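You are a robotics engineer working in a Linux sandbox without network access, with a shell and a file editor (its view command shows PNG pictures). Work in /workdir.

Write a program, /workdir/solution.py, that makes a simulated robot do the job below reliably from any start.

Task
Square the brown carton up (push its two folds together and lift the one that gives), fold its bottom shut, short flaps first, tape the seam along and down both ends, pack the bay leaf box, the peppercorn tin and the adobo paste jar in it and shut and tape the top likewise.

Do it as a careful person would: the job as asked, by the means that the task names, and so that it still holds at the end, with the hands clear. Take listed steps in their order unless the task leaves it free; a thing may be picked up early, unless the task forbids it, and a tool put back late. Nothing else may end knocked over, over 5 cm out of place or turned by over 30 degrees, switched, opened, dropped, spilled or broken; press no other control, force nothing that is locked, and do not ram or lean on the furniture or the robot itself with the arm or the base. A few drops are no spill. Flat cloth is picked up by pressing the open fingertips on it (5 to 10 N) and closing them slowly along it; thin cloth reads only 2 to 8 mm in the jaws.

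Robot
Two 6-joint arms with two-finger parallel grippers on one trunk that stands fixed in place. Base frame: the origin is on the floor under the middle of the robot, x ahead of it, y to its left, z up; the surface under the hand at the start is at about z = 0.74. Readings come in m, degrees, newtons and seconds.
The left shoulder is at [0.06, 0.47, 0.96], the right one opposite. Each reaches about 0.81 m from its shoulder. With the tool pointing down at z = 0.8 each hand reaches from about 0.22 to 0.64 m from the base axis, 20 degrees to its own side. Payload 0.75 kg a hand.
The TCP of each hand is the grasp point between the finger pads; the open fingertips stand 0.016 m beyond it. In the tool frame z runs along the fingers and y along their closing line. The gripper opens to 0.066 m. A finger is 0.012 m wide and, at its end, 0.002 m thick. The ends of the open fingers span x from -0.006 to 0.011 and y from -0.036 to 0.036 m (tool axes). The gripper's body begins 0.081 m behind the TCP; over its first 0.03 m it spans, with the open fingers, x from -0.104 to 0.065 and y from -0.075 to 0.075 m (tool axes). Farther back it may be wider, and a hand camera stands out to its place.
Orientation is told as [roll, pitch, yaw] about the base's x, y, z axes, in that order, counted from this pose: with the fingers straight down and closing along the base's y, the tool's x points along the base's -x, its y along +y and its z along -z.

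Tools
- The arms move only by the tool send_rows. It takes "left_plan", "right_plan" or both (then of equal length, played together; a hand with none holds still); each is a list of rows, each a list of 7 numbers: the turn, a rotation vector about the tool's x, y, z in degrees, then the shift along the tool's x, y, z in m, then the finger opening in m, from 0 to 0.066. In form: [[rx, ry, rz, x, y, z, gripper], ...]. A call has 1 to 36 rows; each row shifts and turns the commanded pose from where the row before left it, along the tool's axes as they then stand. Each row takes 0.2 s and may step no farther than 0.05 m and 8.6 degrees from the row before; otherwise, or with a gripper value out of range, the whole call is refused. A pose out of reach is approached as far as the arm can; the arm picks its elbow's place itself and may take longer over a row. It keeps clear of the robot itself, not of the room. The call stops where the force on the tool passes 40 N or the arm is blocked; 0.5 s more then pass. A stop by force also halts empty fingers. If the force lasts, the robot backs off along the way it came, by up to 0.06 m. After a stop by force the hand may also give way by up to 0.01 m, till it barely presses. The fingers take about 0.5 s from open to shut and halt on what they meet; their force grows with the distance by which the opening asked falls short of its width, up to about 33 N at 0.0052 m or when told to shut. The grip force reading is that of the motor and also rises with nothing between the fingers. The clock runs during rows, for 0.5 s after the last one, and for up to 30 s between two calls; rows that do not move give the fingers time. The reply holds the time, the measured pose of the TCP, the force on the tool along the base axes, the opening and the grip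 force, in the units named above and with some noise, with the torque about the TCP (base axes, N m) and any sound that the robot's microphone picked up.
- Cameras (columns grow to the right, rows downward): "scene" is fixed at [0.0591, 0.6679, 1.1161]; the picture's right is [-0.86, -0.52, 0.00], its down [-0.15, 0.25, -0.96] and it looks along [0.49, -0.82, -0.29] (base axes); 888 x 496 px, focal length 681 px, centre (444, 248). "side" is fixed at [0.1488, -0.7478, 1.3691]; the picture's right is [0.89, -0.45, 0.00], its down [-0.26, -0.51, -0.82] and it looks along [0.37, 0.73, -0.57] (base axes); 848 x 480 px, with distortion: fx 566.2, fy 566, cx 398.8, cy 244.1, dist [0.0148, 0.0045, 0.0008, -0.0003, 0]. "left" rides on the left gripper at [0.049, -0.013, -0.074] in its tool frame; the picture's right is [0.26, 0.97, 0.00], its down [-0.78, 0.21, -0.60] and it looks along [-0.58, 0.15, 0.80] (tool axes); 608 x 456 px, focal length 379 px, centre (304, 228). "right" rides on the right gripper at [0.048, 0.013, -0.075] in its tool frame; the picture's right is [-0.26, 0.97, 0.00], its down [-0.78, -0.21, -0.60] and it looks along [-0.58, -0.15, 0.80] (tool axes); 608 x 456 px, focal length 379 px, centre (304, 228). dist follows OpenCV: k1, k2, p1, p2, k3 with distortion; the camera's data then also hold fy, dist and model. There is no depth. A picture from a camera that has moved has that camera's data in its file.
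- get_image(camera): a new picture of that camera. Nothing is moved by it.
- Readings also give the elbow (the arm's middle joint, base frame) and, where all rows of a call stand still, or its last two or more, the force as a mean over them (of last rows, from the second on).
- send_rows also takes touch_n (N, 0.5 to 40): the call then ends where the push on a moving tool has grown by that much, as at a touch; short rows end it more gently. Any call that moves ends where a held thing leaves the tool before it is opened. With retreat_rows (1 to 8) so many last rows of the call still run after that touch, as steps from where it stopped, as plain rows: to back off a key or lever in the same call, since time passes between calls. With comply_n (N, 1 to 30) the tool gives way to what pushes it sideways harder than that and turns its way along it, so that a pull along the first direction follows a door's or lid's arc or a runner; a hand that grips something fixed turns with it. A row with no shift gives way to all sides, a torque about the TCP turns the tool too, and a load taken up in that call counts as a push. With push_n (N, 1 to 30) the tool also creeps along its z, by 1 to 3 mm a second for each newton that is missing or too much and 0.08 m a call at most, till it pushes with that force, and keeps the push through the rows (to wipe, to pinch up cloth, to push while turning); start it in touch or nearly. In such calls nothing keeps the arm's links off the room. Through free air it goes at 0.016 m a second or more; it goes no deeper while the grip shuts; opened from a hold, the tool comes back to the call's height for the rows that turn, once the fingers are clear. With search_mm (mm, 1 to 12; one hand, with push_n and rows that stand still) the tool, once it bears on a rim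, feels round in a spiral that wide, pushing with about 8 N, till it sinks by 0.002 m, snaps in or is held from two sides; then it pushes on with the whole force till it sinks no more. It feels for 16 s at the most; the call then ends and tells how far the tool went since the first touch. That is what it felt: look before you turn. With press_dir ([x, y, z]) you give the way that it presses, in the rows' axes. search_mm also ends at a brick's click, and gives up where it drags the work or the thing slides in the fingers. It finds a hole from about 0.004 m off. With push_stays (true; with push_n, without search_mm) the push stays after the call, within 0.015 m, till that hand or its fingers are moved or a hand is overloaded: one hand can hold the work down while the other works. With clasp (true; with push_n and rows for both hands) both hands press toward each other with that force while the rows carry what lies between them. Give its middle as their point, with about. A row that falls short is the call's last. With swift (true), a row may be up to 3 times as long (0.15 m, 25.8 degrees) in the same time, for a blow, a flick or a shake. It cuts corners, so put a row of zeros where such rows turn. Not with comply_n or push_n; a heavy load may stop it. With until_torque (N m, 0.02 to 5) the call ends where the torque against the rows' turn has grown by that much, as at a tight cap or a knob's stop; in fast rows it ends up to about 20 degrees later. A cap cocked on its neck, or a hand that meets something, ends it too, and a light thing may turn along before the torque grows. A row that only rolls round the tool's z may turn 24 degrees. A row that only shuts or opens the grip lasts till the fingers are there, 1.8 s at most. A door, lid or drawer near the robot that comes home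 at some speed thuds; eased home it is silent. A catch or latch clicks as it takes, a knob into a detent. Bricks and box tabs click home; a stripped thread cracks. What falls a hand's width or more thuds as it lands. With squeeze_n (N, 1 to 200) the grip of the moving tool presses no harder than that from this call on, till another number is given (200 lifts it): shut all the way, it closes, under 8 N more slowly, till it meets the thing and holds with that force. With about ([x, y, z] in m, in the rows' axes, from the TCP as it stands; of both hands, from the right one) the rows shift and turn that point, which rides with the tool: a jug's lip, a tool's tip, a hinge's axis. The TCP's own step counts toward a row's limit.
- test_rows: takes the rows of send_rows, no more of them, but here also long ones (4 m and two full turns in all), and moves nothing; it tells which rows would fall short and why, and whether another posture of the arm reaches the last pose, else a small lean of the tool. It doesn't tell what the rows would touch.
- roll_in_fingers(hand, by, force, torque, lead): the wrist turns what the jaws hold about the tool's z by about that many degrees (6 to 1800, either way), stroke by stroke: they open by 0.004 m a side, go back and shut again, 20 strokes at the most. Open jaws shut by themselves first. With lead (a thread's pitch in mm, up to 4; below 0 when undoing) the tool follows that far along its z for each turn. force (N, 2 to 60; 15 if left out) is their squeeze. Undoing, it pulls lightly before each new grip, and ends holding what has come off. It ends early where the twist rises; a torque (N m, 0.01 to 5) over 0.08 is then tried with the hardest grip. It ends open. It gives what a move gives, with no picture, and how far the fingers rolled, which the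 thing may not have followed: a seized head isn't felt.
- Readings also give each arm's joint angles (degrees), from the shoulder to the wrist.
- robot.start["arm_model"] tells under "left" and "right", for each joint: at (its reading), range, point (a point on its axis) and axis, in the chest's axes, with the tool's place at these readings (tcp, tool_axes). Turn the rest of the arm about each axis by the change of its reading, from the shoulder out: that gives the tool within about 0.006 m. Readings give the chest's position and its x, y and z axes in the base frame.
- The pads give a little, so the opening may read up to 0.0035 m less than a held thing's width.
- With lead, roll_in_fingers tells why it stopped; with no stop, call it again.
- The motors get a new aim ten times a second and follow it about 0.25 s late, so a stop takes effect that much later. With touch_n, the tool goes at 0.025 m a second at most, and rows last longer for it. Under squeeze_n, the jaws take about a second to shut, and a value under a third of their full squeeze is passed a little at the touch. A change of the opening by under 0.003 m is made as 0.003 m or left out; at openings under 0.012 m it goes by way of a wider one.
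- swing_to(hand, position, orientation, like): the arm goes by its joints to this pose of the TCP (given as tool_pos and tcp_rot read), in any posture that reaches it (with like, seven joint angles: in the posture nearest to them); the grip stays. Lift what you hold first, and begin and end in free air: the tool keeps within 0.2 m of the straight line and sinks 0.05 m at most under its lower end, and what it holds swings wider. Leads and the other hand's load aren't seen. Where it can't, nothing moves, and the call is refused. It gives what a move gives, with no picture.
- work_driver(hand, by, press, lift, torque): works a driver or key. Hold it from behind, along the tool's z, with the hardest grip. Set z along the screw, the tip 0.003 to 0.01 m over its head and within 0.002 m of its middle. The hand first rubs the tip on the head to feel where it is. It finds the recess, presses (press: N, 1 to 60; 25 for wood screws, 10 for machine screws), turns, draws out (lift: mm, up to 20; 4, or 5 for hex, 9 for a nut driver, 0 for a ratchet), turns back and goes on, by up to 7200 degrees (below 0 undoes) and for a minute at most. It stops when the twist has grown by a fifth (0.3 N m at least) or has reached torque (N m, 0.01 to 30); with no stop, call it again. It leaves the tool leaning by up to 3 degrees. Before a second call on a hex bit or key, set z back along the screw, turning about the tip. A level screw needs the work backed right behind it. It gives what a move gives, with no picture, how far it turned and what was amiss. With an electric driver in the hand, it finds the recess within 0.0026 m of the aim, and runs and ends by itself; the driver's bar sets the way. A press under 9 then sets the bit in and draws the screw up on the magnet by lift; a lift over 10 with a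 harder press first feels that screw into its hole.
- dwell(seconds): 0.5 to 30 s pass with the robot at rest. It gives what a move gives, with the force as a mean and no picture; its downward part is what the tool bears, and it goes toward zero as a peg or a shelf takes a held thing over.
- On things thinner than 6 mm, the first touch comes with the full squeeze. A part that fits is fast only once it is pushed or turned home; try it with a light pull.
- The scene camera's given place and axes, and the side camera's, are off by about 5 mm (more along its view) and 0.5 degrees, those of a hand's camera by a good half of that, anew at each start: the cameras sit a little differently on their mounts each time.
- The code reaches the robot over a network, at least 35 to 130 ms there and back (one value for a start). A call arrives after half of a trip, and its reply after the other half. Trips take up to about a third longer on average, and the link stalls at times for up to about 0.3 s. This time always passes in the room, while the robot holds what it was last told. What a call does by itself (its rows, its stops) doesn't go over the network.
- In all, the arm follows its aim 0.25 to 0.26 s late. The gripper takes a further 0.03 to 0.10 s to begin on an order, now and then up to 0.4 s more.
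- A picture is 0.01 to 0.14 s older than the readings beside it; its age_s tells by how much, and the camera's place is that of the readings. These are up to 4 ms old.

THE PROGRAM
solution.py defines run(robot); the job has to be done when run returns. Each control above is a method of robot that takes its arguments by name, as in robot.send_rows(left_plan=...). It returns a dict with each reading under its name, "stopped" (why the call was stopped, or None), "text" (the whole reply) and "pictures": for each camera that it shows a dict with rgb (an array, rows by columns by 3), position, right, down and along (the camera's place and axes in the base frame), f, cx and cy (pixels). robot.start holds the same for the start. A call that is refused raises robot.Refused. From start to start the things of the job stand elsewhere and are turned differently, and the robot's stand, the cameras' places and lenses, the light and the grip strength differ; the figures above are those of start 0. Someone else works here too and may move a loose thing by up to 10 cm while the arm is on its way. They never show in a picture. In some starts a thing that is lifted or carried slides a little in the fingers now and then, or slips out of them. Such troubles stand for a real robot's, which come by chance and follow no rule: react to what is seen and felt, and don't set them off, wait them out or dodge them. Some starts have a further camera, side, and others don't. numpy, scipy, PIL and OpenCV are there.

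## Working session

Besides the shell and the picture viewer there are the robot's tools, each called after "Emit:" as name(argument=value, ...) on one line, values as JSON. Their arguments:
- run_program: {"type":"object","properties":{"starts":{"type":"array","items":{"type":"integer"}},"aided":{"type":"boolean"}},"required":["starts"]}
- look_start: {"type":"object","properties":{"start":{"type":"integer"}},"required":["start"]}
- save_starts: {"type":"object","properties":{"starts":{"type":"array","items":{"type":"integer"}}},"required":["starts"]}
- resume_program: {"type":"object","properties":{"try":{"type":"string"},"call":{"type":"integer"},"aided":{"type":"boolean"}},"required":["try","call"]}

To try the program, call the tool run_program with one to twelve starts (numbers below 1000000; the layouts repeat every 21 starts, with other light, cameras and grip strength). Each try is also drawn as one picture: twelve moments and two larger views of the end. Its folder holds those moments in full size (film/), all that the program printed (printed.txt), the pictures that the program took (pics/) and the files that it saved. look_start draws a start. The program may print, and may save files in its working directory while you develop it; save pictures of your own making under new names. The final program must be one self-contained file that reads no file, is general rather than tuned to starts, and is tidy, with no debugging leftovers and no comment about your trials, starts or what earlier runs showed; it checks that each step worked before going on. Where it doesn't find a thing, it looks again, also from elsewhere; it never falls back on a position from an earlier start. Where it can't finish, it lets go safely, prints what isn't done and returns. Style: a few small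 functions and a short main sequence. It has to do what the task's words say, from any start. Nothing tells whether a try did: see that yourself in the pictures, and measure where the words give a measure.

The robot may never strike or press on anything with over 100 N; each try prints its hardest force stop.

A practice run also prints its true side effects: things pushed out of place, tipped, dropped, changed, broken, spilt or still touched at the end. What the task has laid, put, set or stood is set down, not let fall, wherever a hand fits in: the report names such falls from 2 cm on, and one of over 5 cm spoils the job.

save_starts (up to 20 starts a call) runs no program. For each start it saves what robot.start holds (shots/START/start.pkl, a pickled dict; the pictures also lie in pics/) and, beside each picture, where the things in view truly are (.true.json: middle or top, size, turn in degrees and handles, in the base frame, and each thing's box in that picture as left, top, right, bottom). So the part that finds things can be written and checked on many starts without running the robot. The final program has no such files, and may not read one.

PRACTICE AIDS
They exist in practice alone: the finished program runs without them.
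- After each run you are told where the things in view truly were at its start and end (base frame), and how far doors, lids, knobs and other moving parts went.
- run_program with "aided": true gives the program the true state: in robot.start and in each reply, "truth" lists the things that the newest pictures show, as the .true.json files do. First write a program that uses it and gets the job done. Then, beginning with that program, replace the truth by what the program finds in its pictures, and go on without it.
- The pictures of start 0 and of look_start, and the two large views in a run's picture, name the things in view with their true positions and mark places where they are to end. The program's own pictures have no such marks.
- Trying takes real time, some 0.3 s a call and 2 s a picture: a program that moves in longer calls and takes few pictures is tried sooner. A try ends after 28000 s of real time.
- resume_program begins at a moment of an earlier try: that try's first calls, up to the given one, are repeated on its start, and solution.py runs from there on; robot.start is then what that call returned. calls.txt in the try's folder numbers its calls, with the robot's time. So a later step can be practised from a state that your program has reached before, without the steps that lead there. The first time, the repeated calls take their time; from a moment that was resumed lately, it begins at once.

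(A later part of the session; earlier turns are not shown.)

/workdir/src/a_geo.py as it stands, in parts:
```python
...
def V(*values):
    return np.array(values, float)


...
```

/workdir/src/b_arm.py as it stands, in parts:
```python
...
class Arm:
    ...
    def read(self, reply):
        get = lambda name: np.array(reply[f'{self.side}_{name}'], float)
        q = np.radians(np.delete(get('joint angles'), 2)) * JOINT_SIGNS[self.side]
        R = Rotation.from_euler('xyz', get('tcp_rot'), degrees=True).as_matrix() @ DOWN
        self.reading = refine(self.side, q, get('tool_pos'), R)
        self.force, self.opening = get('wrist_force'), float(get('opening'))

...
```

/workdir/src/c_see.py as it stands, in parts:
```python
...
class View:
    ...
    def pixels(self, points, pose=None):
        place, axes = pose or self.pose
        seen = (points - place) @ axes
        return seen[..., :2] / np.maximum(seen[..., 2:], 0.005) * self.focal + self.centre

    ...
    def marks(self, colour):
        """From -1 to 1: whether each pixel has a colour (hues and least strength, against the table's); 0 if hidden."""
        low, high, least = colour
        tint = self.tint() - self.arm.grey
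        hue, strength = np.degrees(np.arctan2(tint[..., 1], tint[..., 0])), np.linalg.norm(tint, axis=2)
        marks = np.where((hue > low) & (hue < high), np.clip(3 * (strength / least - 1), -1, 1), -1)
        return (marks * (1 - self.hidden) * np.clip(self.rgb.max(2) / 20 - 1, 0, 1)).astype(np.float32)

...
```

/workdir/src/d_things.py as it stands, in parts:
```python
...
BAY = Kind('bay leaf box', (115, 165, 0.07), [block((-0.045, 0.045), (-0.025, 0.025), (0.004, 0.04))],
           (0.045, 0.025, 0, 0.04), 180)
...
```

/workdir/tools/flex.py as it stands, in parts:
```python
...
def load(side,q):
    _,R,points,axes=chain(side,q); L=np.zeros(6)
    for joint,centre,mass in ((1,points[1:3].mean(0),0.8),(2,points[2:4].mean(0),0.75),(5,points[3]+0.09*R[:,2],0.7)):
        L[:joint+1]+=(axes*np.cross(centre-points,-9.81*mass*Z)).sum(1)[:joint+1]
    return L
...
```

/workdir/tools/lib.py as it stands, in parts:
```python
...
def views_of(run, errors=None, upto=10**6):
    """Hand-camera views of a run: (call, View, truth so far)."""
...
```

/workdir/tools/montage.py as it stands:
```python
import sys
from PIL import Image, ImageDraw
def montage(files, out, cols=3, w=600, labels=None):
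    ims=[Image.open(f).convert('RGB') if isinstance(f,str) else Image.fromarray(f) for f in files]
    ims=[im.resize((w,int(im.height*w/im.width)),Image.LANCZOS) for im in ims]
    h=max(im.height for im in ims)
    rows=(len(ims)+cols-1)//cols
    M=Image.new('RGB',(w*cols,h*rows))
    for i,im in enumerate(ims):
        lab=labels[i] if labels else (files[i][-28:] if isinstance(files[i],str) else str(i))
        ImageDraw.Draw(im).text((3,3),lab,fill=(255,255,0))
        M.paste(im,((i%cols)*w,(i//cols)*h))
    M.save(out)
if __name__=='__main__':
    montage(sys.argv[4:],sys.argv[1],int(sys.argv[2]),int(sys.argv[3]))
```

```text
start 24: the program ran to its end; ended at 122 s after 50 calls; force stops 0; side effects: none; picture: runs/066_start24/film.png
truly, at the start (base frame, m): brown carton middle [0.424, -0.28, 0.742], turned -86.0 degrees; bay leaf box middle [0.567, 0.053, 0.762], turned -121.0 degrees; brown carton inside top [0.38, -0.282, 0.818], turned -86.0 degrees; peppercorn tin middle [0.501, 0.099, 0.764], turned -125.0 degrees; adobo paste jar middle [0.435, 0.144, 0.764], turned -125.0 degrees; brown carton left bottom flap middle [0.337, -0.25, 0.748], turned to 0.0 degrees (shut 90.0, open 0.0); brown carton left wall middle [0.422, -0.244, 0.748], turned to 2.0 degrees (shut 90.0, open 0.0); brown carton front bottom flap middle [0.336, -0.285, 0.742], turned to 0.0 degrees (shut 90.0, open 0.0); brown carton left top flap middle [0.507, -0.239, 0.748], turned to 0.0 degrees (shut 90.0, open 0.0); brown carton front top flap middle [0.513, -0.274, 0.742], turned to 0.0 degrees (shut 90.0, open 0.0); brown carton back bottom flap middle [0.345, -0.435, 0.751], turned to 0.0 degrees (shut 90.0, open 0.0); brown carton back wall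 middle [0.434, -0.429, 0.751], turned to 178.0 degrees (shut 90.0, open 0.0); pink tray middle [0.501, 0.099, 0.747], turned -125.0 degrees; brown carton right bottom flap middle [0.351, -0.469, 0.744], turned to -0.0 degrees (shut 90.0, open 0.0); brown carton right wall middle [0.436, -0.464, 0.744], turned to 2.0 degrees (shut 90.0, open 0.0); brown carton back top flap middle [0.522, -0.424, 0.751], turned to 0.0 degrees (shut 90.0, open 0.0)
truly, at the end (base frame, m): brown carton middle [0.424, -0.28, 0.742], turned -86.0 degrees; bay leaf box middle [0.567, 0.053, 0.762], turned -121.0 degrees; brown carton inside top [0.38, -0.282, 0.818], turned -86.0 degrees; peppercorn tin middle [0.501, 0.099, 0.764], turned -125.0 degrees; adobo paste jar middle [0.435, 0.144, 0.764], turned -125.0 degrees; red tape gun middle [0.418, -0.648, 0.769], turned -10.0 degrees; brown carton right wall middle [0.436, -0.464, 0.744], turned to 2.0 degrees (shut 90.0, open 0.0); brown carton right bottom flap middle [0.351, -0.469, 0.744], turned to -0.0 degrees (shut 90.0, open 0.0); brown carton back wall middle [0.434, -0.429, 0.751], turned to 178.0 degrees (shut 90.0, open 0.0); brown carton back bottom flap middle [0.345, -0.435, 0.751], turned to 0.0 degrees (shut 90.0, open 0.0); brown carton right top flap middle [0.521, -0.459, 0.744], turned to -0.0 degrees (shut 90.0, open 0.0); brown carton back top flap middle [0.522, -0.424, 0.751], turned to 0.0 degrees (shut 90.0, open 0.0); brown carton front bottom flap middle [0.336, -0.285, 0.742], turned to 0.0 degrees (shut 90.0, open 0.0); brown carton front top flap middle [0.513, -0.274, 0.742], turned to 0.0 degrees (shut 90.0, open 0.0)
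truly, parts that move: brown carton left bottom flap turns from 90 (shut) to 0 (open) degrees: 0 at the start, 0 to 0 on the way, 0 at the end; brown carton left wall turns from 90 (shut) to 0 (open) degrees: 2 at the start, 2 to 2 on the way, 2 at the end; brown carton front bottom flap turns from 90 (shut) to 0 (open) degrees: 0 at the start, 0 to 0 on the way, 0 at the end; brown carton left top flap turns from 90 (shut) to 0 (open) degrees: 0 at the start, 0 to 0 on the way, 0 at the end; brown carton front top flap turns from 90 (shut) to 0 (open) degrees: 0 at the start, 0 to 0 on the way, 0 at the end; brown carton back bottom flap turns from 90 (shut) to 0 (open) degrees: 0 at the start, 0 to 0 on the way, 0 at the end; brown carton back wall turns from 90 (shut) to 0 (open) degrees: 178 at the start, 178 to 178 on the way, 178 at the end; brown carton right bottom flap turns from 90 (shut) to 0 (open) degrees: -0 at the start, -0 to -0 on the way, -0 at the end

start 25: the program ran to its end; ended at 99 s after 46 calls; force stops 0; side effects: none; picture: runs/066_start25/film.png
truly, at the start (base frame, m): brown carton middle [0.532, -0.163, 0.742], turned -94.0 degrees; bay leaf box middle [0.541, 0.068, 0.762], turned -149.0 degrees; brown carton inside top [0.487, -0.16, 0.818], turned -94.0 degrees; peppercorn tin middle [0.505, 0.14, 0.764], turned -153.0 degrees; adobo paste jar middle [0.468, 0.211, 0.764], turned -153.0 degrees; brown carton front bottom flap middle [0.443, -0.157, 0.742], turned to 0.0 degrees (shut 90.0, open 0.0); brown carton left bottom flap middle [0.449, -0.123, 0.748], turned to 0.0 degrees (shut 90.0, open 0.0); brown carton back bottom flap middle [0.433, -0.307, 0.751], turned to 0.0 degrees (shut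 90.0, open 0.0); brown carton left wall middle [0.534, -0.128, 0.748], turned to 2.0 degrees (shut 90.0, open 0.0); brown carton right bottom flap middle [0.435, -0.342, 0.744], turned to -0.0 degrees (shut 90.0, open 0.0); pink tray middle [0.505, 0.14, 0.747], turned -153.0 degrees; brown carton back wall middle [0.522, -0.313, 0.751], turned to 178.0 degrees (shut 90.0, open 0.0); brown carton right wall middle [0.52, -0.348, 0.744], turned to 2.0 degrees (shut 90.0, open 0.0); brown carton left top flap middle [0.619, -0.134, 0.748], turned to 0.0 degrees (shut 90.0, open 0.0); brown carton front top flap middle [0.62, -0.169, 0.742], turned to 0.0 degrees (shut 90.0, open 0.0); brown carton back top flap middle [0.611, -0.319, 0.751], turned to 0.0 degrees (shut 90.0, open 0.0)
truly, at the end (base frame, m): brown carton middle [0.532, -0.163, 0.742], turned -94.0 degrees; bay leaf box middle [0.541, 0.068, 0.762], turned -149.0 degrees; brown carton inside top [0.487, -0.16, 0.818], turned -94.0 degrees; peppercorn tin middle [0.505, 0.14, 0.764], turned -153.0 degrees; adobo paste jar middle [0.468, 0.211, 0.764], turned -153.0 degrees; red tape gun middle [0.527, -0.549, 0.769], turned 1.0 degrees; brown carton right wall middle [0.52, -0.348, 0.744], turned to 2.0 degrees (shut 90.0, open 0.0); brown carton right bottom flap middle [0.435, -0.342, 0.744], turned to -0.0 degrees (shut 90.0, open 0.0); brown carton back wall middle [0.522, -0.313, 0.751], turned to 178.0 degrees (shut 90.0, open 0.0); brown carton right top flap middle [0.604, -0.353, 0.744], turned to -0.0 degrees (shut 90.0, open 0.0); brown carton back bottom flap middle [0.433, -0.307, 0.751], turned to 0.0 degrees (shut 90.0, open 0.0); brown carton back top flap middle [0.611, -0.319, 0.751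], turned to 0.0 degrees (shut 90.0, open 0.0)
truly, parts that move: brown carton front bottom flap turns from 90 (shut) to 0 (open) degrees: 0 at the start, 0 to 0 on the way, 0 at the end; brown carton left bottom flap turns from 90 (shut) to 0 (open) degrees: 0 at the start, 0 to 0 on the way, 0 at the end; brown carton back bottom flap turns from 90 (shut) to 0 (open) degrees: 0 at the start, 0 to 0 on the way, 0 at the end; brown carton left wall turns from 90 (shut) to 0 (open) degrees: 2 at the start, 2 to 2 on the way, 2 at the end; brown carton right bottom flap turns from 90 (shut) to 0 (open) degrees: -0 at the start, -0 to -0 on the way, -0 at the end; brown carton back wall turns from 90 (shut) to 0 (open) degrees: 178 at the start, 178 to 178 on the way, 178 at the end; brown carton right wall turns from 90 (shut) to 0 (open) degrees: 2 at the start, 2 to 2 on the way, 2 at the end; brown carton left top flap turns from 90 (shut) to 0 (open) degrees: 0 at the start, 0 to 0 on the way, 0 at the end

start 26: the program ran to its end; ended at 87 s after 46 calls; force stops 0; side effects: none; picture: runs/066_start26/film.png
truly, at the start (base frame, m): bay leaf box middle [0.334, 0.192, 0.762], turned 59.0 degrees; brown carton inside top [0.3, -0.167, 0.818], turned -60.0 degrees; peppercorn tin middle [0.399, 0.146, 0.764], turned 55.0 degrees; adobo paste jar middle [0.465, 0.1, 0.764], turned 55.0 degrees; pink tray middle [0.399, 0.146, 0.747], turned 55.0 degrees; brown carton left wall middle [0.321, -0.115, 0.748], turned to 2.0 degrees (shut 90.0, open 0.0); brown carton left bottom flap middle [0.247, -0.157, 0.748], turned to 0.0 degrees (shut 90.0, open 0.0); brown carton left top flap middle [0.395, -0.073, 0.748], turned to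 0.0 degrees (shut 90.0, open 0.0); brown carton front bottom flap middle [0.261, -0.189, 0.742], turned to 0.0 degrees (shut 90.0, open 0.0); brown carton front top flap middle [0.416, -0.101, 0.742], turned to 0.0 degrees (shut 90.0, open 0.0); brown carton back wall middle [0.412, -0.276, 0.751], turned to 178.0 degrees (shut 90.0, open 0.0); brown carton back bottom flap middle [0.335, -0.319, 0.751], turned to 0.0 degrees (shut 90.0, open 0.0); brown carton back top flap middle [0.49, -0.232, 0.751], turned to 0.0 degrees (shut 90.0, open 0.0); brown carton right wall middle [0.43, -0.306, 0.744], turned to 2.0 degrees (shut 90.0, open 0.0); brown carton right bottom flap middle [0.356, -0.348, 0.744], turned to -0.0 degrees (shut 90.0, open 0.0); brown carton right top flap middle [0.504, -0.264, 0.744], turned to -0.0 degrees (shut 90.0, open 0.0)
truly, at the end (base frame, m): bay leaf box middle [0.334, 0.192, 0.762], turned 59.0 degrees; brown carton inside top [0.3, -0.167, 0.818], turned -60.0 degrees; peppercorn tin middle [0.399, 0.146, 0.764], turned 55.0 degrees; adobo paste jar middle [0.465, 0.1, 0.764], turned 55.0 degrees; red tape gun middle [0.491, -0.634, 0.769], turned -20.0 degrees; brown carton right bottom flap middle [0.356, -0.348, 0.744], turned to -0.0 degrees (shut 90.0, open 0.0); brown carton right wall middle [0.43, -0.306, 0.744], turned to 2.0 degrees (shut 90.0, open 0.0); brown carton back bottom flap middle [0.335, -0.319, 0.751], turned to 0.0 degrees (shut 90.0, open 0.0); brown carton back wall middle [0.412, -0.276, 0.751], turned to 178.0 degrees (shut 90.0, open 0.0); leaflet middle [0.698, -0.266, 0.873], turned -88.0 degrees; brown carton right top flap middle [0.504, -0.264, 0.744], turned to -0.0 degrees (shut 90.0, open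 0.0); pink tray middle [0.399, 0.146, 0.747], turned 55.0 degrees; brown carton back top flap middle [0.49, -0.232, 0.751], turned to 0.0 degrees (shut 90.0, open 0.0)
truly, parts that move: brown carton left wall turns from 90 (shut) to 0 (open) degrees: 2 at the start, 2 to 2 on the way, 2 at the end; brown carton left bottom flap turns from 90 (shut) to 0 (open) degrees: 0 at the start, 0 to 0 on the way, 0 at the end; brown carton left top flap turns from 90 (shut) to 0 (open) degrees: 0 at the start, 0 to 0 on the way, 0 at the end; brown carton front bottom flap turns from 90 (shut) to 0 (open) degrees: 0 at the start, 0 to 0 on the way, 0 at the end; brown carton front top flap turns from 90 (shut) to 0 (open) degrees: 0 at the start, 0 to 0 on the way, 0 at the end; brown carton back wall turns from 90 (shut) to 0 (open) degrees: 178 at the start, 178 to 178 on the way, 178 at the end; brown carton back bottom flap turns from 90 (shut) to 0 (open) degrees: 0 at the start, 0 to 0 on the way, 0 at the end; brown carton back top flap turns from 90 (shut) to 0 (open) degrees: 0 at the start, 0 to 0 on the way, 0 at the end

start 27: the program ran to its end; ended at 89 s after 46 calls; force stops 0; side effects: none; picture: runs/066_start27/film.png
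truly, at the start (base frame, m): brown carton middle [0.397, -0.098, 0.742], turned -81.0 degrees; bay leaf box middle [0.381, 0.252, 0.762], turned 76.0 degrees; brown carton inside top [0.353, -0.105, 0.818], turned -81.0 degrees; peppercorn tin middle [0.457, 0.227, 0.764], turned 72.0 degrees; adobo paste jar middle [0.533, 0.201, 0.764], turned 72.0 degrees; pink tray middle [0.457, 0.227, 0.747], turned 72.0 degrees; brown carton left bottom flap middle [0.308, -0.077, 0.748], turned to 0.0 degrees (shut 90.0, open 0.0); brown carton front bottom flap middle [0.31, -0.112, 0.742], turned to 0.0 degrees (shut 90.0, open 0.0); brown carton left wall middle [0.392, -0.063, 0.748], turned to 2.0 degrees (shut 90.0, open 0.0); brown carton back bottom flap middle [0.334, -0.26, 0.751], turned to 0.0 degrees (shut 90.0, open 0.0); brown carton back wall middle [0.422, -0.245, 0.751], turned to 178.0 degrees (shut 90.0, open 0.0); brown carton right bottom flap middle [0.344, -0.294, 0.744], turned to -0.0 degrees (shut 90.0, open 0.0); brown carton left top flap middle [0.476, -0.049, 0.748], turned to 0.0 degrees (shut 90.0, open 0.0); brown carton front top flap middle [0.485, -0.083, 0.742], turned to 0.0 degrees (shut 90.0, open 0.0); brown carton right wall middle [0.427, -0.28, 0.744], turned to 2.0 degrees (shut 90.0, open 0.0); brown carton back top flap middle [0.509, -0.231, 0.751], turned to 0.0 degrees (shut 90.0, open 0.0)
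truly, at the end (base frame, m): brown carton middle [0.397, -0.098, 0.742], turned -81.0 degrees; bay leaf box middle [0.381, 0.252, 0.762], turned 76.0 degrees; brown carton inside top [0.353, -0.105, 0.818], turned -81.0 degrees; peppercorn tin middle [0.457, 0.227, 0.764], turned 72.0 degrees; adobo paste jar middle [0.533, 0.201, 0.764], turned 72.0 degrees; red tape gun middle [0.425, -0.502, 0.769], turned 1.0 degrees; brown carton right bottom flap middle [0.344, -0.294, 0.744], turned to -0.0 degrees (shut 90.0, open 0.0); brown carton right wall middle [0.427, -0.28, 0.744], turned to 2.0 degrees (shut 90.0, open 0.0); brown carton back bottom flap middle [0.334, -0.26, 0.751], turned to 0.0 degrees (shut 90.0, open 0.0); brown carton back wall middle [0.422, -0.245, 0.751], turned to 178.0 degrees (shut 90.0, open 0.0); brown carton right top flap middle [0.511, -0.266, 0.744], turned to -0.0 degrees (shut 90.0, open 0.0); brown carton back top flap middle [0.509, -0.231, 0.751], turned to 0.0 degrees (shut 90.0, open 0.0); pink tray middle [0.457, 0.227, 0.747], turned 72.0 degrees; leaflet middle [0.68, -0.208, 0.873], turned -92.0 degrees
truly, parts that move: brown carton left bottom flap turns from 90 (shut) to 0 (open) degrees: 0 at the start, 0 to 0 on the way, 0 at the end; brown carton front bottom flap turns from 90 (shut) to 0 (open) degrees: 0 at the start, 0 to 0 on the way, 0 at the end; brown carton left wall turns from 90 (shut) to 0 (open) degrees: 2 at the start, 2 to 2 on the way, 2 at the end; brown carton back bottom flap turns from 90 (shut) to 0 (open) degrees: 0 at the start, 0 to 0 on the way, 0 at the end; brown carton back wall turns from 90 (shut) to 0 (open) degrees: 178 at the start, 178 to 178 on the way, 178 at the end; brown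 carton right bottom flap turns from 90 (shut) to 0 (open) degrees: -0 at the start, -0 to -0 on the way, -0 at the end; brown carton left top flap turns from 90 (shut) to 0 (open) degrees: 0 at the start, 0 to 0 on the way, 0 at the end; brown carton front top flap turns from 90 (shut) to 0 (open) degrees: 0 at the start, 0 to 0 on the way, 0 at the end

start 29: the program ran to its end; ended at 142 s after 70 calls; force stops 0; side effects: none; picture: runs/066_start29/film.png
truly, at the start (base frame, m): brown carton middle [0.445, -0.145, 0.742], turned -90.0 degrees; bay leaf box middle [0.37, 0.211, 0.762], turned 16.0 degrees; brown carton inside top [0.4, -0.145, 0.818], turned -90.0 degrees; peppercorn tin middle [0.387, 0.133, 0.764], turned 12.0 degrees; adobo paste jar middle [0.403, 0.055, 0.764], turned 12.0 degrees; pink tray middle [0.387, 0.133, 0.747], turned 12.0 degrees; brown carton left bottom flap middle [0.36, -0.11, 0.748], turned to 0.0 degrees (shut 90.0, open 0.0); brown carton front bottom flap middle [0.356, -0.145, 0.742], turned to 0.0 degrees (shut 90.0, open 0.0); brown carton back bottom flap middle [0.356, -0.295, 0.751], turned to 0.0 degrees (shut 90.0, open 0.0); brown carton left wall middle [0.445, -0.11, 0.748], turned to 2.0 degrees (shut 90.0, open 0.0); brown carton right bottom flap middle [0.36, -0.33, 0.744], turned to -0.0 degrees (shut 90.0, open 0.0); brown carton back wall middle [0.445, -0.295, 0.751], turned to 178.0 degrees (shut 90.0, open 0.0); brown carton right wall middle [0.445, -0.33, 0.744], turned to 2.0 degrees (shut 90.0, open 0.0); brown carton left top flap middle [0.53, -0.11, 0.748], turned to 0.0 degrees (shut 90.0, open 0.0); brown carton front top flap middle [0.534, -0.145, 0.742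], turned to 0.0 degrees (shut 90.0, open 0.0); brown carton back top flap middle [0.534, -0.295, 0.751], turned to 0.0 degrees (shut 90.0, open 0.0)
truly, at the end (base frame, m): brown carton middle [0.445, -0.145, 0.742], turned -90.0 degrees; bay leaf box middle [0.37, 0.211, 0.762], turned 16.0 degrees; brown carton inside top [0.4, -0.145, 0.818], turned -90.0 degrees; peppercorn tin middle [0.387, 0.133, 0.764], turned 12.0 degrees; adobo paste jar middle [0.403, 0.055, 0.764], turned 12.0 degrees; red tape gun middle [0.456, -0.544, 0.769], turned 0.0 degrees; brown carton right wall middle [0.445, -0.33, 0.744], turned to 2.0 degrees (shut 90.0, open 0.0); brown carton right bottom flap middle [0.36, -0.33, 0.744], turned to -0.0 degrees (shut 90.0, open 0.0); brown carton back wall middle [0.445, -0.295, 0.751], turned to 178.0 degrees (shut 90.0, open 0.0); brown carton right top flap middle [0.53, -0.33, 0.744], turned to -0.0 degrees (shut 90.0, open 0.0); brown carton back bottom flap middle [0.356, -0.295, 0.751], turned to 0.0 degrees (shut 90.0, open 0.0); brown carton back top flap middle [0.534, -0.295, 0.751], turned to 0.0 degrees (shut 90.0, open 0.0); pink tray middle [0.387, 0.133, 0.747], turned 12.0 degrees
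truly, parts that move: brown carton left bottom flap turns from 90 (shut) to 0 (open) degrees: 0 at the start, 0 to 0 on the way, 0 at the end; brown carton front bottom flap turns from 90 (shut) to 0 (open) degrees: 0 at the start, 0 to 0 on the way, 0 at the end; brown carton back bottom flap turns from 90 (shut) to 0 (open) degrees: 0 at the start, 0 to 0 on the way, 0 at the end; brown carton left wall turns from 90 (shut) to 0 (open) degrees: 2 at the start, 2 to 2 on the way, 2 at the end; brown carton right bottom flap turns from 90 (shut) to 0 (open) degrees: -0 at the start, -0 to -0 on the way, -0 at the end; brown carton back wall turns from 90 (shut) to 0 (open) degrees: 178 at the start, 178 to 178 on the way, 178 at the end; brown carton right wall turns from 90 (shut) to 0 (open) degrees: 2 at the start, 2 to 2 on the way, 2 at the end; brown carton left top flap turns from 90 (shut) to 0 (open) degrees: 0 at the start, 0 to 0 on the way, 0 at the end

start 32: the program ran to its end; ended at 90 s after 46 calls; force stops 0; side effects: none; picture: runs/066_start32/film.png
truly, at the start (base frame, m): brown carton middle [0.478, -0.206, 0.742], turned -101.0 degrees; bay leaf box middle [0.469, 0.128, 0.762], turned 79.0 degrees; brown carton inside top [0.434, -0.197, 0.818], turned -101.0 degrees; peppercorn tin middle [0.546, 0.107, 0.764], turned 75.0 degrees; adobo paste jar middle [0.623, 0.086, 0.764], turned 75.0 degrees; brown carton back wall middle [0.448, -0.353, 0.751], turned to 178.0 degrees (shut 90.0, open 0.0); brown carton right wall middle [0.441, -0.387, 0.744], turned to 2.0 degrees (shut 90.0, open 0.0); brown carton back top flap middle [0.535, -0.37, 0.751], turned to 0.0 degrees (shut 90.0, open 0.0); brown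 carton back bottom flap middle [0.361, -0.335, 0.751], turned to 0.0 degrees (shut 90.0, open 0.0); brown carton right top flap middle [0.525, -0.404, 0.744], turned to -0.0 degrees (shut 90.0, open 0.0); brown carton right bottom flap middle [0.358, -0.37, 0.744], turned to -0.0 degrees (shut 90.0, open 0.0); pink tray middle [0.546, 0.107, 0.747], turned 75.0 degrees; brown carton front top flap middle [0.565, -0.223, 0.742], turned to 0.0 degrees (shut 90.0, open 0.0); brown carton left wall middle [0.485, -0.171, 0.748], turned to 2.0 degrees (shut 90.0, open 0.0); brown carton front bottom flap middle [0.391, -0.188, 0.742], turned to 0.0 degrees (shut 90.0, open 0.0); brown carton left top flap middle [0.568, -0.188, 0.748], turned to 0.0 degrees (shut 90.0, open 0.0)
truly, at the end (base frame, m): brown carton middle [0.478, -0.206, 0.742], turned -101.0 degrees; bay leaf box middle [0.469, 0.128, 0.762], turned 79.0 degrees; brown carton inside top [0.434, -0.197, 0.818], turned -101.0 degrees; peppercorn tin middle [0.546, 0.107, 0.764], turned 75.0 degrees; adobo paste jar middle [0.623, 0.086, 0.764], turned 75.0 degrees; red tape gun middle [0.524, -0.656, 0.769], turned 17.0 degrees; brown carton right top flap middle [0.525, -0.404, 0.744], turned to -0.0 degrees (shut 90.0, open 0.0); brown carton back top flap middle [0.535, -0.37, 0.751], turned to 0.0 degrees (shut 90.0, open 0.0); brown carton right wall middle [0.441, -0.387, 0.744], turned to 2.0 degrees (shut 90.0, open 0.0); brown carton back wall middle [0.448, -0.353, 0.751], turned to 178.0 degrees (shut 90.0, open 0.0); brown carton right bottom flap middle [0.358, -0.37, 0.744], turned to -0.0 degrees (shut 90.0, open 0.0); brown carton back bottom flap middle [0.361, -0.335, 0.751], turned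 to 0.0 degrees (shut 90.0, open 0.0); leaflet middle [0.769, -0.306, 0.873], turned -84.0 degrees
truly, parts that move: brown carton back wall turns from 90 (shut) to 0 (open) degrees: 178 at the start, 178 to 178 on the way, 178 at the end; brown carton right wall turns from 90 (shut) to 0 (open) degrees: 2 at the start, 2 to 2 on the way, 2 at the end; brown carton back top flap turns from 90 (shut) to 0 (open) degrees: 0 at the start, 0 to 0 on the way, 0 at the end; brown carton back bottom flap turns from 90 (shut) to 0 (open) degrees: 0 at the start, 0 to 0 on the way, 0 at the end; brown carton right top flap turns from 90 (shut) to 0 (open) degrees: -0 at the start, -0 to -0 on the way, -0 at the end; brown carton right bottom flap turns from 90 (shut) to 0 (open) degrees: -0 at the start, -0 to -0 on the way, -0 at the end; brown carton front top flap turns from 90 (shut) to 0 (open) degrees: 0 at the start, 0 to 0 on the way, 0 at the end; brown carton left wall turns from 90 (shut) to 0 (open) degrees: 2 at the start, 2 to 2 on the way, 2 at the end

start 35: the program ran to its end; ended at 90 s after 46 calls; force stops 0; side effects: none; picture: runs/066_start35/film.png
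truly, at the start (base frame, m): brown carton middle [0.414, -0.201, 0.742], turned -69.0 degrees; bay leaf box middle [0.304, 0.048, 0.762], turned 105.0 degrees; brown carton inside top [0.372, -0.217, 0.818], turned -69.0 degrees; peppercorn tin middle [0.382, 0.063, 0.764], turned 101.0 degrees; adobo paste jar middle [0.461, 0.078, 0.764], turned 101.0 degrees; pink tray middle [0.382, 0.063, 0.747], turned 101.0 degrees; brown carton back wall middle [0.468, -0.341, 0.751], turned to 178.0 degrees (shut 90.0, open 0.0); brown carton back bottom flap middle [0.385, -0.373, 0.751], turned to 0.0 degrees (shut 90.0, open 0.0); brown carton front bottom flap middle [0.331, -0.233, 0.742], turned to 0.0 degrees (shut 90.0, open 0.0); brown carton left wall middle [0.401, -0.168, 0.748], turned to 2.0 degrees (shut 90.0, open 0.0); brown carton left bottom flap middle [0.322, -0.199, 0.748], turned to 0.0 degrees (shut 90.0, open 0.0); brown carton back top flap middle [0.551, -0.309, 0.751], turned to 0.0 degrees (shut 90.0, open 0.0); brown carton front top flap middle [0.497, -0.169, 0.742], turned to 0.0 degrees (shut 90.0, open 0.0); brown carton left top flap middle [0.48, -0.138, 0.748], turned to 0.0 degrees (shut 90.0, open 0.0); red tape gun middle [0.408, -0.549, 0.769], turned 16.0 degrees; leaflet middle [0.723, -0.139, 0.873], turned -83.0 degrees
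truly, at the end (base frame, m): brown carton middle [0.414, -0.201, 0.742], turned -69.0 degrees; bay leaf box middle [0.304, 0.048, 0.762], turned 105.0 degrees; brown carton inside top [0.372, -0.217, 0.818], turned -69.0 degrees; peppercorn tin middle [0.382, 0.063, 0.764], turned 101.0 degrees; adobo paste jar middle [0.461, 0.078, 0.764], turned 101.0 degrees; red tape gun middle [0.408, -0.549, 0.769], turned 16.0 degrees; brown carton back bottom flap middle [0.385, -0.373, 0.751], turned to 0.0 degrees (shut 90.0, open 0.0); brown carton back wall middle [0.468, -0.341, 0.751], turned to 178.0 degrees (shut 90.0, open 0.0); brown carton back top flap middle [0.551, -0.309, 0.751], turned to 0.0 degrees (shut 90.0, open 0.0); brown carton front bottom flap middle [0.331, -0.233, 0.742], turned to 0.0 degrees (shut 90.0, open 0.0); brown carton left bottom flap middle [0.322, -0.199, 0.748], turned to 0.0 degrees (shut 90.0, open 0.0); brown carton left wall middle [0.401, -0.168, 0.748], turned to 2.0 degrees (shut 90.0, open 0.0)
truly, parts that move: brown carton back wall turns from 90 (shut) to 0 (open) degrees: 178 at the start, 178 to 178 on the way, 178 at the end; brown carton back bottom flap turns from 90 (shut) to 0 (open) degrees: 0 at the start, 0 to 0 on the way, 0 at the end; brown carton front bottom flap turns from 90 (shut) to 0 (open) degrees: 0 at the start, 0 to 0 on the way, 0 at the end; brown carton left wall turns from 90 (shut) to 0 (open) degrees: 2 at the start, 2 to 2 on the way, 2 at the end; brown carton left bottom flap turns from 90 (shut) to 0 (open) degrees: 0 at the start, 0 to 0 on the way, 0 at the end; brown carton back top flap turns from 90 (shut) to 0 (open) degrees: 0 at the start, 0 to 0 on the way, 0 at the end; brown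 carton front top flap turns from 90 (shut) to 0 (open) degrees: 0 at the start, 0 to 0 on the way, 0 at the end; brown carton left top flap turns from 90 (shut) to 0 (open) degrees: 0 at the start, 0 to 0 on the way, 0 at the end

start 37: the program ran to its end; ended at 89 s after 48 calls; force stops 0; side effects: none; picture: runs/066_start37/film.png
truly, at the start (base frame, m): brown carton middle [0.332, -0.168, 0.742], turned -100.0 degrees; bay leaf box middle [0.492, 0.083, 0.762], turned -115.0 degrees; brown carton inside top [0.288, -0.16, 0.818], turned -100.0 degrees; peppercorn tin middle [0.422, 0.122, 0.764], turned -119.0 degrees; adobo paste jar middle [0.352, 0.161, 0.764], turned -119.0 degrees; brown carton left wall middle [0.338, -0.133, 0.748], turned to 2.0 degrees (shut 90.0, open 0.0); brown carton left top flap middle [0.421, -0.148, 0.748], turned to 0.0 degrees (shut 90.0, open 0.0); brown carton front top flap middle [0.419, -0.184, 0.742], turned to 0.0 degrees (shut 90.0, open 0.0); brown carton back wall middle [0.305, -0.316, 0.751], turned to 178.0 degrees (shut 90.0, open 0.0); brown carton back top flap middle [0.393, -0.331, 0.751], turned to 0.0 degrees (shut 90.0, open 0.0); brown carton left bottom flap middle [0.254, -0.118, 0.748], turned to 0.0 degrees (shut 90.0, open 0.0); brown carton front bottom flap middle [0.244, -0.152, 0.742], turned to 0.0 degrees (shut 90.0, open 0.0); brown carton back bottom flap middle [0.218, -0.3, 0.751], turned to 0.0 degrees (shut 90.0, open 0.0); leaflet middle [0.622, -0.264, 0.873], turned -80.0 degrees; pink tray middle [0.422, 0.122, 0.747], turned -119.0 degrees
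truly, at the end (base frame, m): brown carton middle [0.332, -0.168, 0.742], turned -100.0 degrees; bay leaf box middle [0.492, 0.083, 0.762], turned -115.0 degrees; brown carton inside top [0.288, -0.16, 0.818], turned -100.0 degrees; peppercorn tin middle [0.422, 0.122, 0.764], turned -119.0 degrees; adobo paste jar middle [0.352, 0.161, 0.764], turned -119.0 degrees; red tape gun middle [0.331, -0.597, 0.769], turned 9.0 degrees; brown carton right wall middle [0.299, -0.35, 0.744], turned to 2.0 degrees (shut 90.0, open 0.0); brown carton back top flap middle [0.393, -0.331, 0.751], turned to 0.0 degrees (shut 90.0, open 0.0); brown carton back wall middle [0.305, -0.316, 0.751], turned to 178.0 degrees (shut 90.0, open 0.0); brown carton back bottom flap middle [0.218, -0.3, 0.751], turned to 0.0 degrees (shut 90.0, open 0.0)
truly, parts that move: brown carton left wall turns from 90 (shut) to 0 (open) degrees: 2 at the start, 2 to 2 on the way, 2 at the end; brown carton left top flap turns from 90 (shut) to 0 (open) degrees: 0 at the start, 0 to 0 on the way, 0 at the end; brown carton front top flap turns from 90 (shut) to 0 (open) degrees: 0 at the start, 0 to 0 on the way, 0 at the end; brown carton back wall turns from 90 (shut) to 0 (open) degrees: 178 at the start, 178 to 178 on the way, 178 at the end; brown carton back top flap turns from 90 (shut) to 0 (open) degrees: 0 at the start, 0 to 0 on the way, 0 at the end; brown carton left bottom flap turns from 90 (shut) to 0 (open) degrees: 0 at the start, 0 to 0 on the way, 0 at the end; brown carton front bottom flap turns from 90 (shut) to 0 (open) degrees: 0 at the start, 0 to 0 on the way, 0 at the end; brown carton back bottom flap turns from 90 (shut) to 0 (open) degrees: 0 at the start, 0 to 0 on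 the way, 0 at the end

start 39: the program ran to its end; ended at 89 s after 46 calls; force stops 0; side effects: none; picture: runs/066_start39/film.png
truly, at the start (base frame, m): brown carton middle [0.445, -0.097, 0.742], turned -80.0 degrees; bay leaf box middle [0.356, 0.173, 0.762], turned 80.0 degrees; brown carton inside top [0.401, -0.105, 0.818], turned -80.0 degrees; peppercorn tin middle [0.433, 0.153, 0.764], turned 76.0 degrees; adobo paste jar middle [0.511, 0.134, 0.764], turned 76.0 degrees; pink tray middle [0.433, 0.153, 0.747], turned 76.0 degrees; brown carton left bottom flap middle [0.355, -0.078, 0.748], turned to 0.0 degrees (shut 90.0, open 0.0); brown carton front bottom flap middle [0.357, -0.113, 0.742], turned to 0.0 degrees (shut 90.0, open 0.0); brown carton left wall middle [0.438, -0.063, 0.748], turned to 2.0 degrees (shut 90.0, open 0.0); brown carton back bottom flap middle [0.384, -0.26, 0.751], turned to 0.0 degrees (shut 90.0, open 0.0); brown carton back wall middle [0.472, -0.245, 0.751], turned to 178.0 degrees (shut 90.0, open 0.0); brown carton right bottom flap middle [0.394, -0.294, 0.744], turned to -0.0 degrees (shut 90.0, open 0.0); brown carton left top flap middle [0.522, -0.047, 0.748], turned to 0.0 degrees (shut 90.0, open 0.0); brown carton front top flap middle [0.532, -0.081, 0.742], turned to 0.0 degrees (shut 90.0, open 0.0); brown carton right wall middle [0.478, -0.279, 0.744], turned to 2.0 degrees (shut 90.0, open 0.0); brown carton back top flap middle [0.559, -0.229, 0.751], turned to 0.0 degrees (shut 90.0, open 0.0)
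truly, at the end (base frame, m): brown carton middle [0.445, -0.097, 0.742], turned -80.0 degrees; bay leaf box middle [0.356, 0.173, 0.762], turned 80.0 degrees; brown carton inside top [0.401, -0.105, 0.818], turned -80.0 degrees; peppercorn tin middle [0.433, 0.153, 0.764], turned 76.0 degrees; adobo paste jar middle [0.511, 0.134, 0.764], turned 76.0 degrees; red tape gun middle [0.466, -0.513, 0.769], turned -11.0 degrees; brown carton right bottom flap middle [0.394, -0.294, 0.744], turned to -0.0 degrees (shut 90.0, open 0.0); brown carton right wall middle [0.478, -0.279, 0.744], turned to 2.0 degrees (shut 90.0, open 0.0); brown carton back bottom flap middle [0.384, -0.26, 0.751], turned to 0.0 degrees (shut 90.0, open 0.0); brown carton back wall middle [0.472, -0.245, 0.751], turned to 178.0 degrees (shut 90.0, open 0.0); brown carton right top flap middle [0.561, -0.264, 0.744], turned to -0.0 degrees (shut 90.0, open 0.0); brown carton back top flap middle [0.559, -0.229, 0.751], turned to 0.0 degrees (shut 90.0, open 0.0); pink tray middle [0.433, 0.153, 0.747], turned 76.0 degrees
truly, parts that move: brown carton left bottom flap turns from 90 (shut) to 0 (open) degrees: 0 at the start, 0 to 0 on the way, 0 at the end; brown carton front bottom flap turns from 90 (shut) to 0 (open) degrees: 0 at the start, 0 to 0 on the way, 0 at the end; brown carton left wall turns from 90 (shut) to 0 (open) degrees: 2 at the start, 2 to 2 on the way, 2 at the end; brown carton back bottom flap turns from 90 (shut) to 0 (open) degrees: 0 at the start, 0 to 0 on the way, 0 at the end; brown carton back wall turns from 90 (shut) to 0 (open) degrees: 178 at the start, 178 to 178 on the way, 178 at the end; brown carton right bottom flap turns from 90 (shut) to 0 (open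) degrees: -0 at the start, -0 to -0 on the way, -0 at the end; brown carton left top flap turns from 90 (shut) to 0 (open) degrees: 0 at the start, 0 to 0 on the way, 0 at the end; brown carton front top flap turns from 90 (shut) to 0 (open) degrees: 0 at the start, 0 to 0 on the way, 0 at the end
```

```bash
cd /workdir; cat > tm <<'E'
#!/bin/sh
cd /workdir; for d in runs/$1_*; do s=$(stat -c %Y $d/solution.py); e=$(stat -c %Y $d/log.txt); echo ${d#runs/} $(date -d @$s +%H:%M:%S) $(date -d @$e +%H:%M:%S) $((e-s))s $(tail -1 $d/calls.txt); done
E
chmod +x tm; ./tm 066; awk 'NR%12==1' /tmp/mon.txt
```

```text
066_start21 21:51:59 21:55:41 222s 46 86.5 s send_rows
066_start22 21:51:59 21:56:20 261s 46 107.5 s send_rows
066_start23 21:52:21 21:55:48 207s 46 81.7 s send_rows
066_start24 21:52:21 21:57:09 288s 50 121.5 s send_rows
066_start25 21:52:51 21:56:48 237s 46 99.0 s send_rows
066_start26 21:52:21 21:56:07 226s 46 86.7 s send_rows
066_start27 21:52:20 21:56:07 227s 46 88.6 s send_rows
066_start29 21:51:58 21:57:47 349s 70 142.1 s send_rows
066_start32 21:52:50 21:56:40 230s 46 90.4 s send_rows
066_start35 21:52:47 21:56:22 215s 46 90.1 s send_rows
066_start37 21:51:59 21:55:47 228s 48 88.6 s send_rows
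066_start39 21:52:51 21:56:32 221s 46 89.5 s send_rows
bash: line 271: setsid: command not found
```

```bash
cd /workdir; for d in runs/066_*; do echo "== $d"; sed -e "s/{'left'.*//" -e 's/  */ /g' -e 's/peppercorn //;s/adobo paste //;s/ leaf box//;s/tape //' $d/log.txt | grep -v "^ \?\[\?-\?0\.\|^ 0\.\|CHECKP" | sed -e 's/ saw \([a-z]*\) \[[^]]*\] [-0-9.]* err/ \1/; s/ views 2//; s/share //' | tr '\n' ';' | cut -c1-420; echo; done
```

```text
== runs/066_start21
 misfits [1.9 6. 1.7 3.4 6.2 3.6 4.8 2.8 2.3 2.9] ; front 0.290 back 0.630 (0.630); gun [-5 1] -0.5 0.81; found tray 0.32; tray [-2 0] -0.1 0.94; bay [ 6 -2] 0.1 0.55; tin [-1 2] 1.00; jar [-1 1] 0.84;

== runs/066_start22
 misfits [ 6.8 2.2 0.9 1.7 1.7 2.1 1.7 3.6 10.5 2.3] ; front 0.290 back 0.629 (0.629); gun [8 6] 0.4 0.81; found tray 0.29; tray [-5 8] 0.8 0.97; bay [-4 6] -4.8 0.39; tin [-5 8] 1.00; jar [-7 7] 0.90;

== runs/066_start23
 misfits [9.7 2. 1.7 1.7 2.2 4.2 3.2 3.2 3.8 3.5] ; front 0.290 back 0.641 (0.641); gun [ 4 -2] -0.7 0.81; found tray 0.34; tray [4 2] -0.2 0.91; bay [3 3] -3.3 0.49; tin [5 1] 1.00; jar [4 0] 0.86;

== runs/066_start24
 misfits [2.1 4.1 9.5 1.4 0.5 5.2 3.5 6.2 2.8 5.8] ; front 0.290 back 0.592 (0.592); gun [ 5 -3] -0.4 0.78; found tray 0.30; tray [3 1] 0.5 0.91; found bay 0.20; bay [ 7 -1] -10.5 0.26; bay [ 7 -1] -11.0 0.28; bay [15 -4] 1.2 0.52; tin [4 1] 1.00; found jar 0.29; found jar 0.40; jar [ 8 -1] 0.54;

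== runs/066_start25
 misfits [ 9.1 2.9 3.2 14.1 2. 3.9 6.7 2. 2.5 3.2] ; front 0.290 back 0.680 (0.680); gun [ 0 -5] -0.5 0.77; found tray 0.38; tray [ 1 -2] 0.0 0.91; bay [ 0 -1] 0.6 0.52; tin [ 1 -2] 1.00; jar [ 1 -2] 0.96;

== runs/066_start26
 misfits [4.4 3.9 2.4 3.3 5.7 1. 1.1 2. 1.6 1.9] ; front 0.179 back 0.593 (0.593); gun [-3 1] -1.0 0.78; found tray 0.33; tray [-1 1] -0.0 0.96; found bay 0.41; bay [-3 1] -0.6 0.66; tin [0 1] 0.83; jar [-1 1] 0.87;

== runs/066_start27
 misfits [2.1 3.9 9.7 1.7 1.5 7.2 7.1 4.8 2.1 1.7] ; front 0.253 back 0.579 (0.579); gun [-2 -1] -0.5 0.73; found tray 0.41; tray [-5 -1] -0.3 0.89; bay [-6 -1] -0.3 0.64; tin [-3 0] 0.85; jar [-5 0] 1.00;

== runs/066_start29
 misfits [ 1.1 8.4 12.7 4.8 2.1 2.5 2.4 11.7 3.1 2.9] ; misfits [ 1.4 7.7 11.4 5.2 2.1 2.7 3. 11.2 6. 3.5] ; front 0.290 back 0.591 (0.591); gun [-1 0] -0.9 0.74; found tray 0.20; tray [-2 0] -0.1 0.93; found bay 0.41; bay [-1 2] -0.0 0.68; found tin 0.30; tin [0 1] 0.73; jar [-1 0] 0.87;

== runs/066_start32
 misfits [ 6.4 4.1 1.9 1. 5.4 2.7 3.9 11.3 11.1 2. ] ; front 0.290 back 0.623 (0.623); gun [-8 3] -0.7 0.78; found tray 0.38; tray [-11 1] 0.4 0.95; bay [-12 1] -0.0 0.79; tin [-11 1] 0.95; jar [-9 1] 0.94;

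== runs/066_start35
 misfits [1.3 3.2 2.8 3.6 3.2 1.7 2.1 0.6 2.8 2. ] ; front 0.258 back 0.637 (0.637); gun [-3 -4] -1.9 0.64; found tray 0.22; tray [ 1 -5] -0.8 0.94; found bay 0.18; bay [ 1 -3] -0.3 0.81; tin [ 2 -5] 1.00; found jar 0.30; jar [ 1 -5] 1.00;

== runs/066_start37
 misfits [2.4 4.7 5. 1.8 2.2 6.8 2.7 6.8 3.5 4.3] ; front 0.167 back 0.493 (0.493); gun [7 1] -0.6 0.76; found tray 0.28; tray [3 3] 0.4 0.94; found bay 0.25; bay [2 5] 1.0 0.52; found tin 0.33; tin [2 3] 0.82; jar [4 4] 0.72;

== runs/066_start39
 misfits [3.4 3. 2.6 5.5 6.9 3.8 3.6 2.5 8.6 2.4] ; front 0.290 back 0.637 (0.637); gun [4 1] -0.3 0.72; found tray 0.29; tray [-3 1] 0.6 0.95; found bay 0.20; bay [-2 1] 0.3 0.77; found tin 0.38; tin [-2 2] 1.00; jar [-2 3] 1.00;
```

```bash
cd /workdir; cat > /tmp/b.py <<'E'
exec(open('/workdir/tools/lib.py').read())
say=told=lambda *a:None
ims=[]
for s in (21,22,23,24,25,37):
    ck=pickle.load(open(f'runs/066_start{s}/ck_survey.pkl','rb'))
    vs=[x for x in views_of(f'066_start{s}') if x[1].arm.side=='left'][7:9]
    for c,v,T in vs:
        v.arm.grey=ck['arms']['left']['grey']
        t=T['bay leaf box']; px=v.pixels(V(*t['centre'])).astype(int); x0,y0=np.clip(px-80,0,[608-160,456-160])
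        m=v.marks(BAY.colour)
        a=v.rgb[y0:y0+160,x0:x0+160].astype(np.uint8); b=np.dstack([((m[y0:y0+160,x0:x0+160]+1)*127).astype(np.uint8)]*3)
        ims.append(np.hstack([a,b]))
rows=[np.hstack(ims[i:i+4]) for i in range(0,12,4)]
cv2.imwrite('view/a.png',np.vstack(rows)[...,::-1])
E
python3 /tmp/b.py
```

```text
(no output)
```

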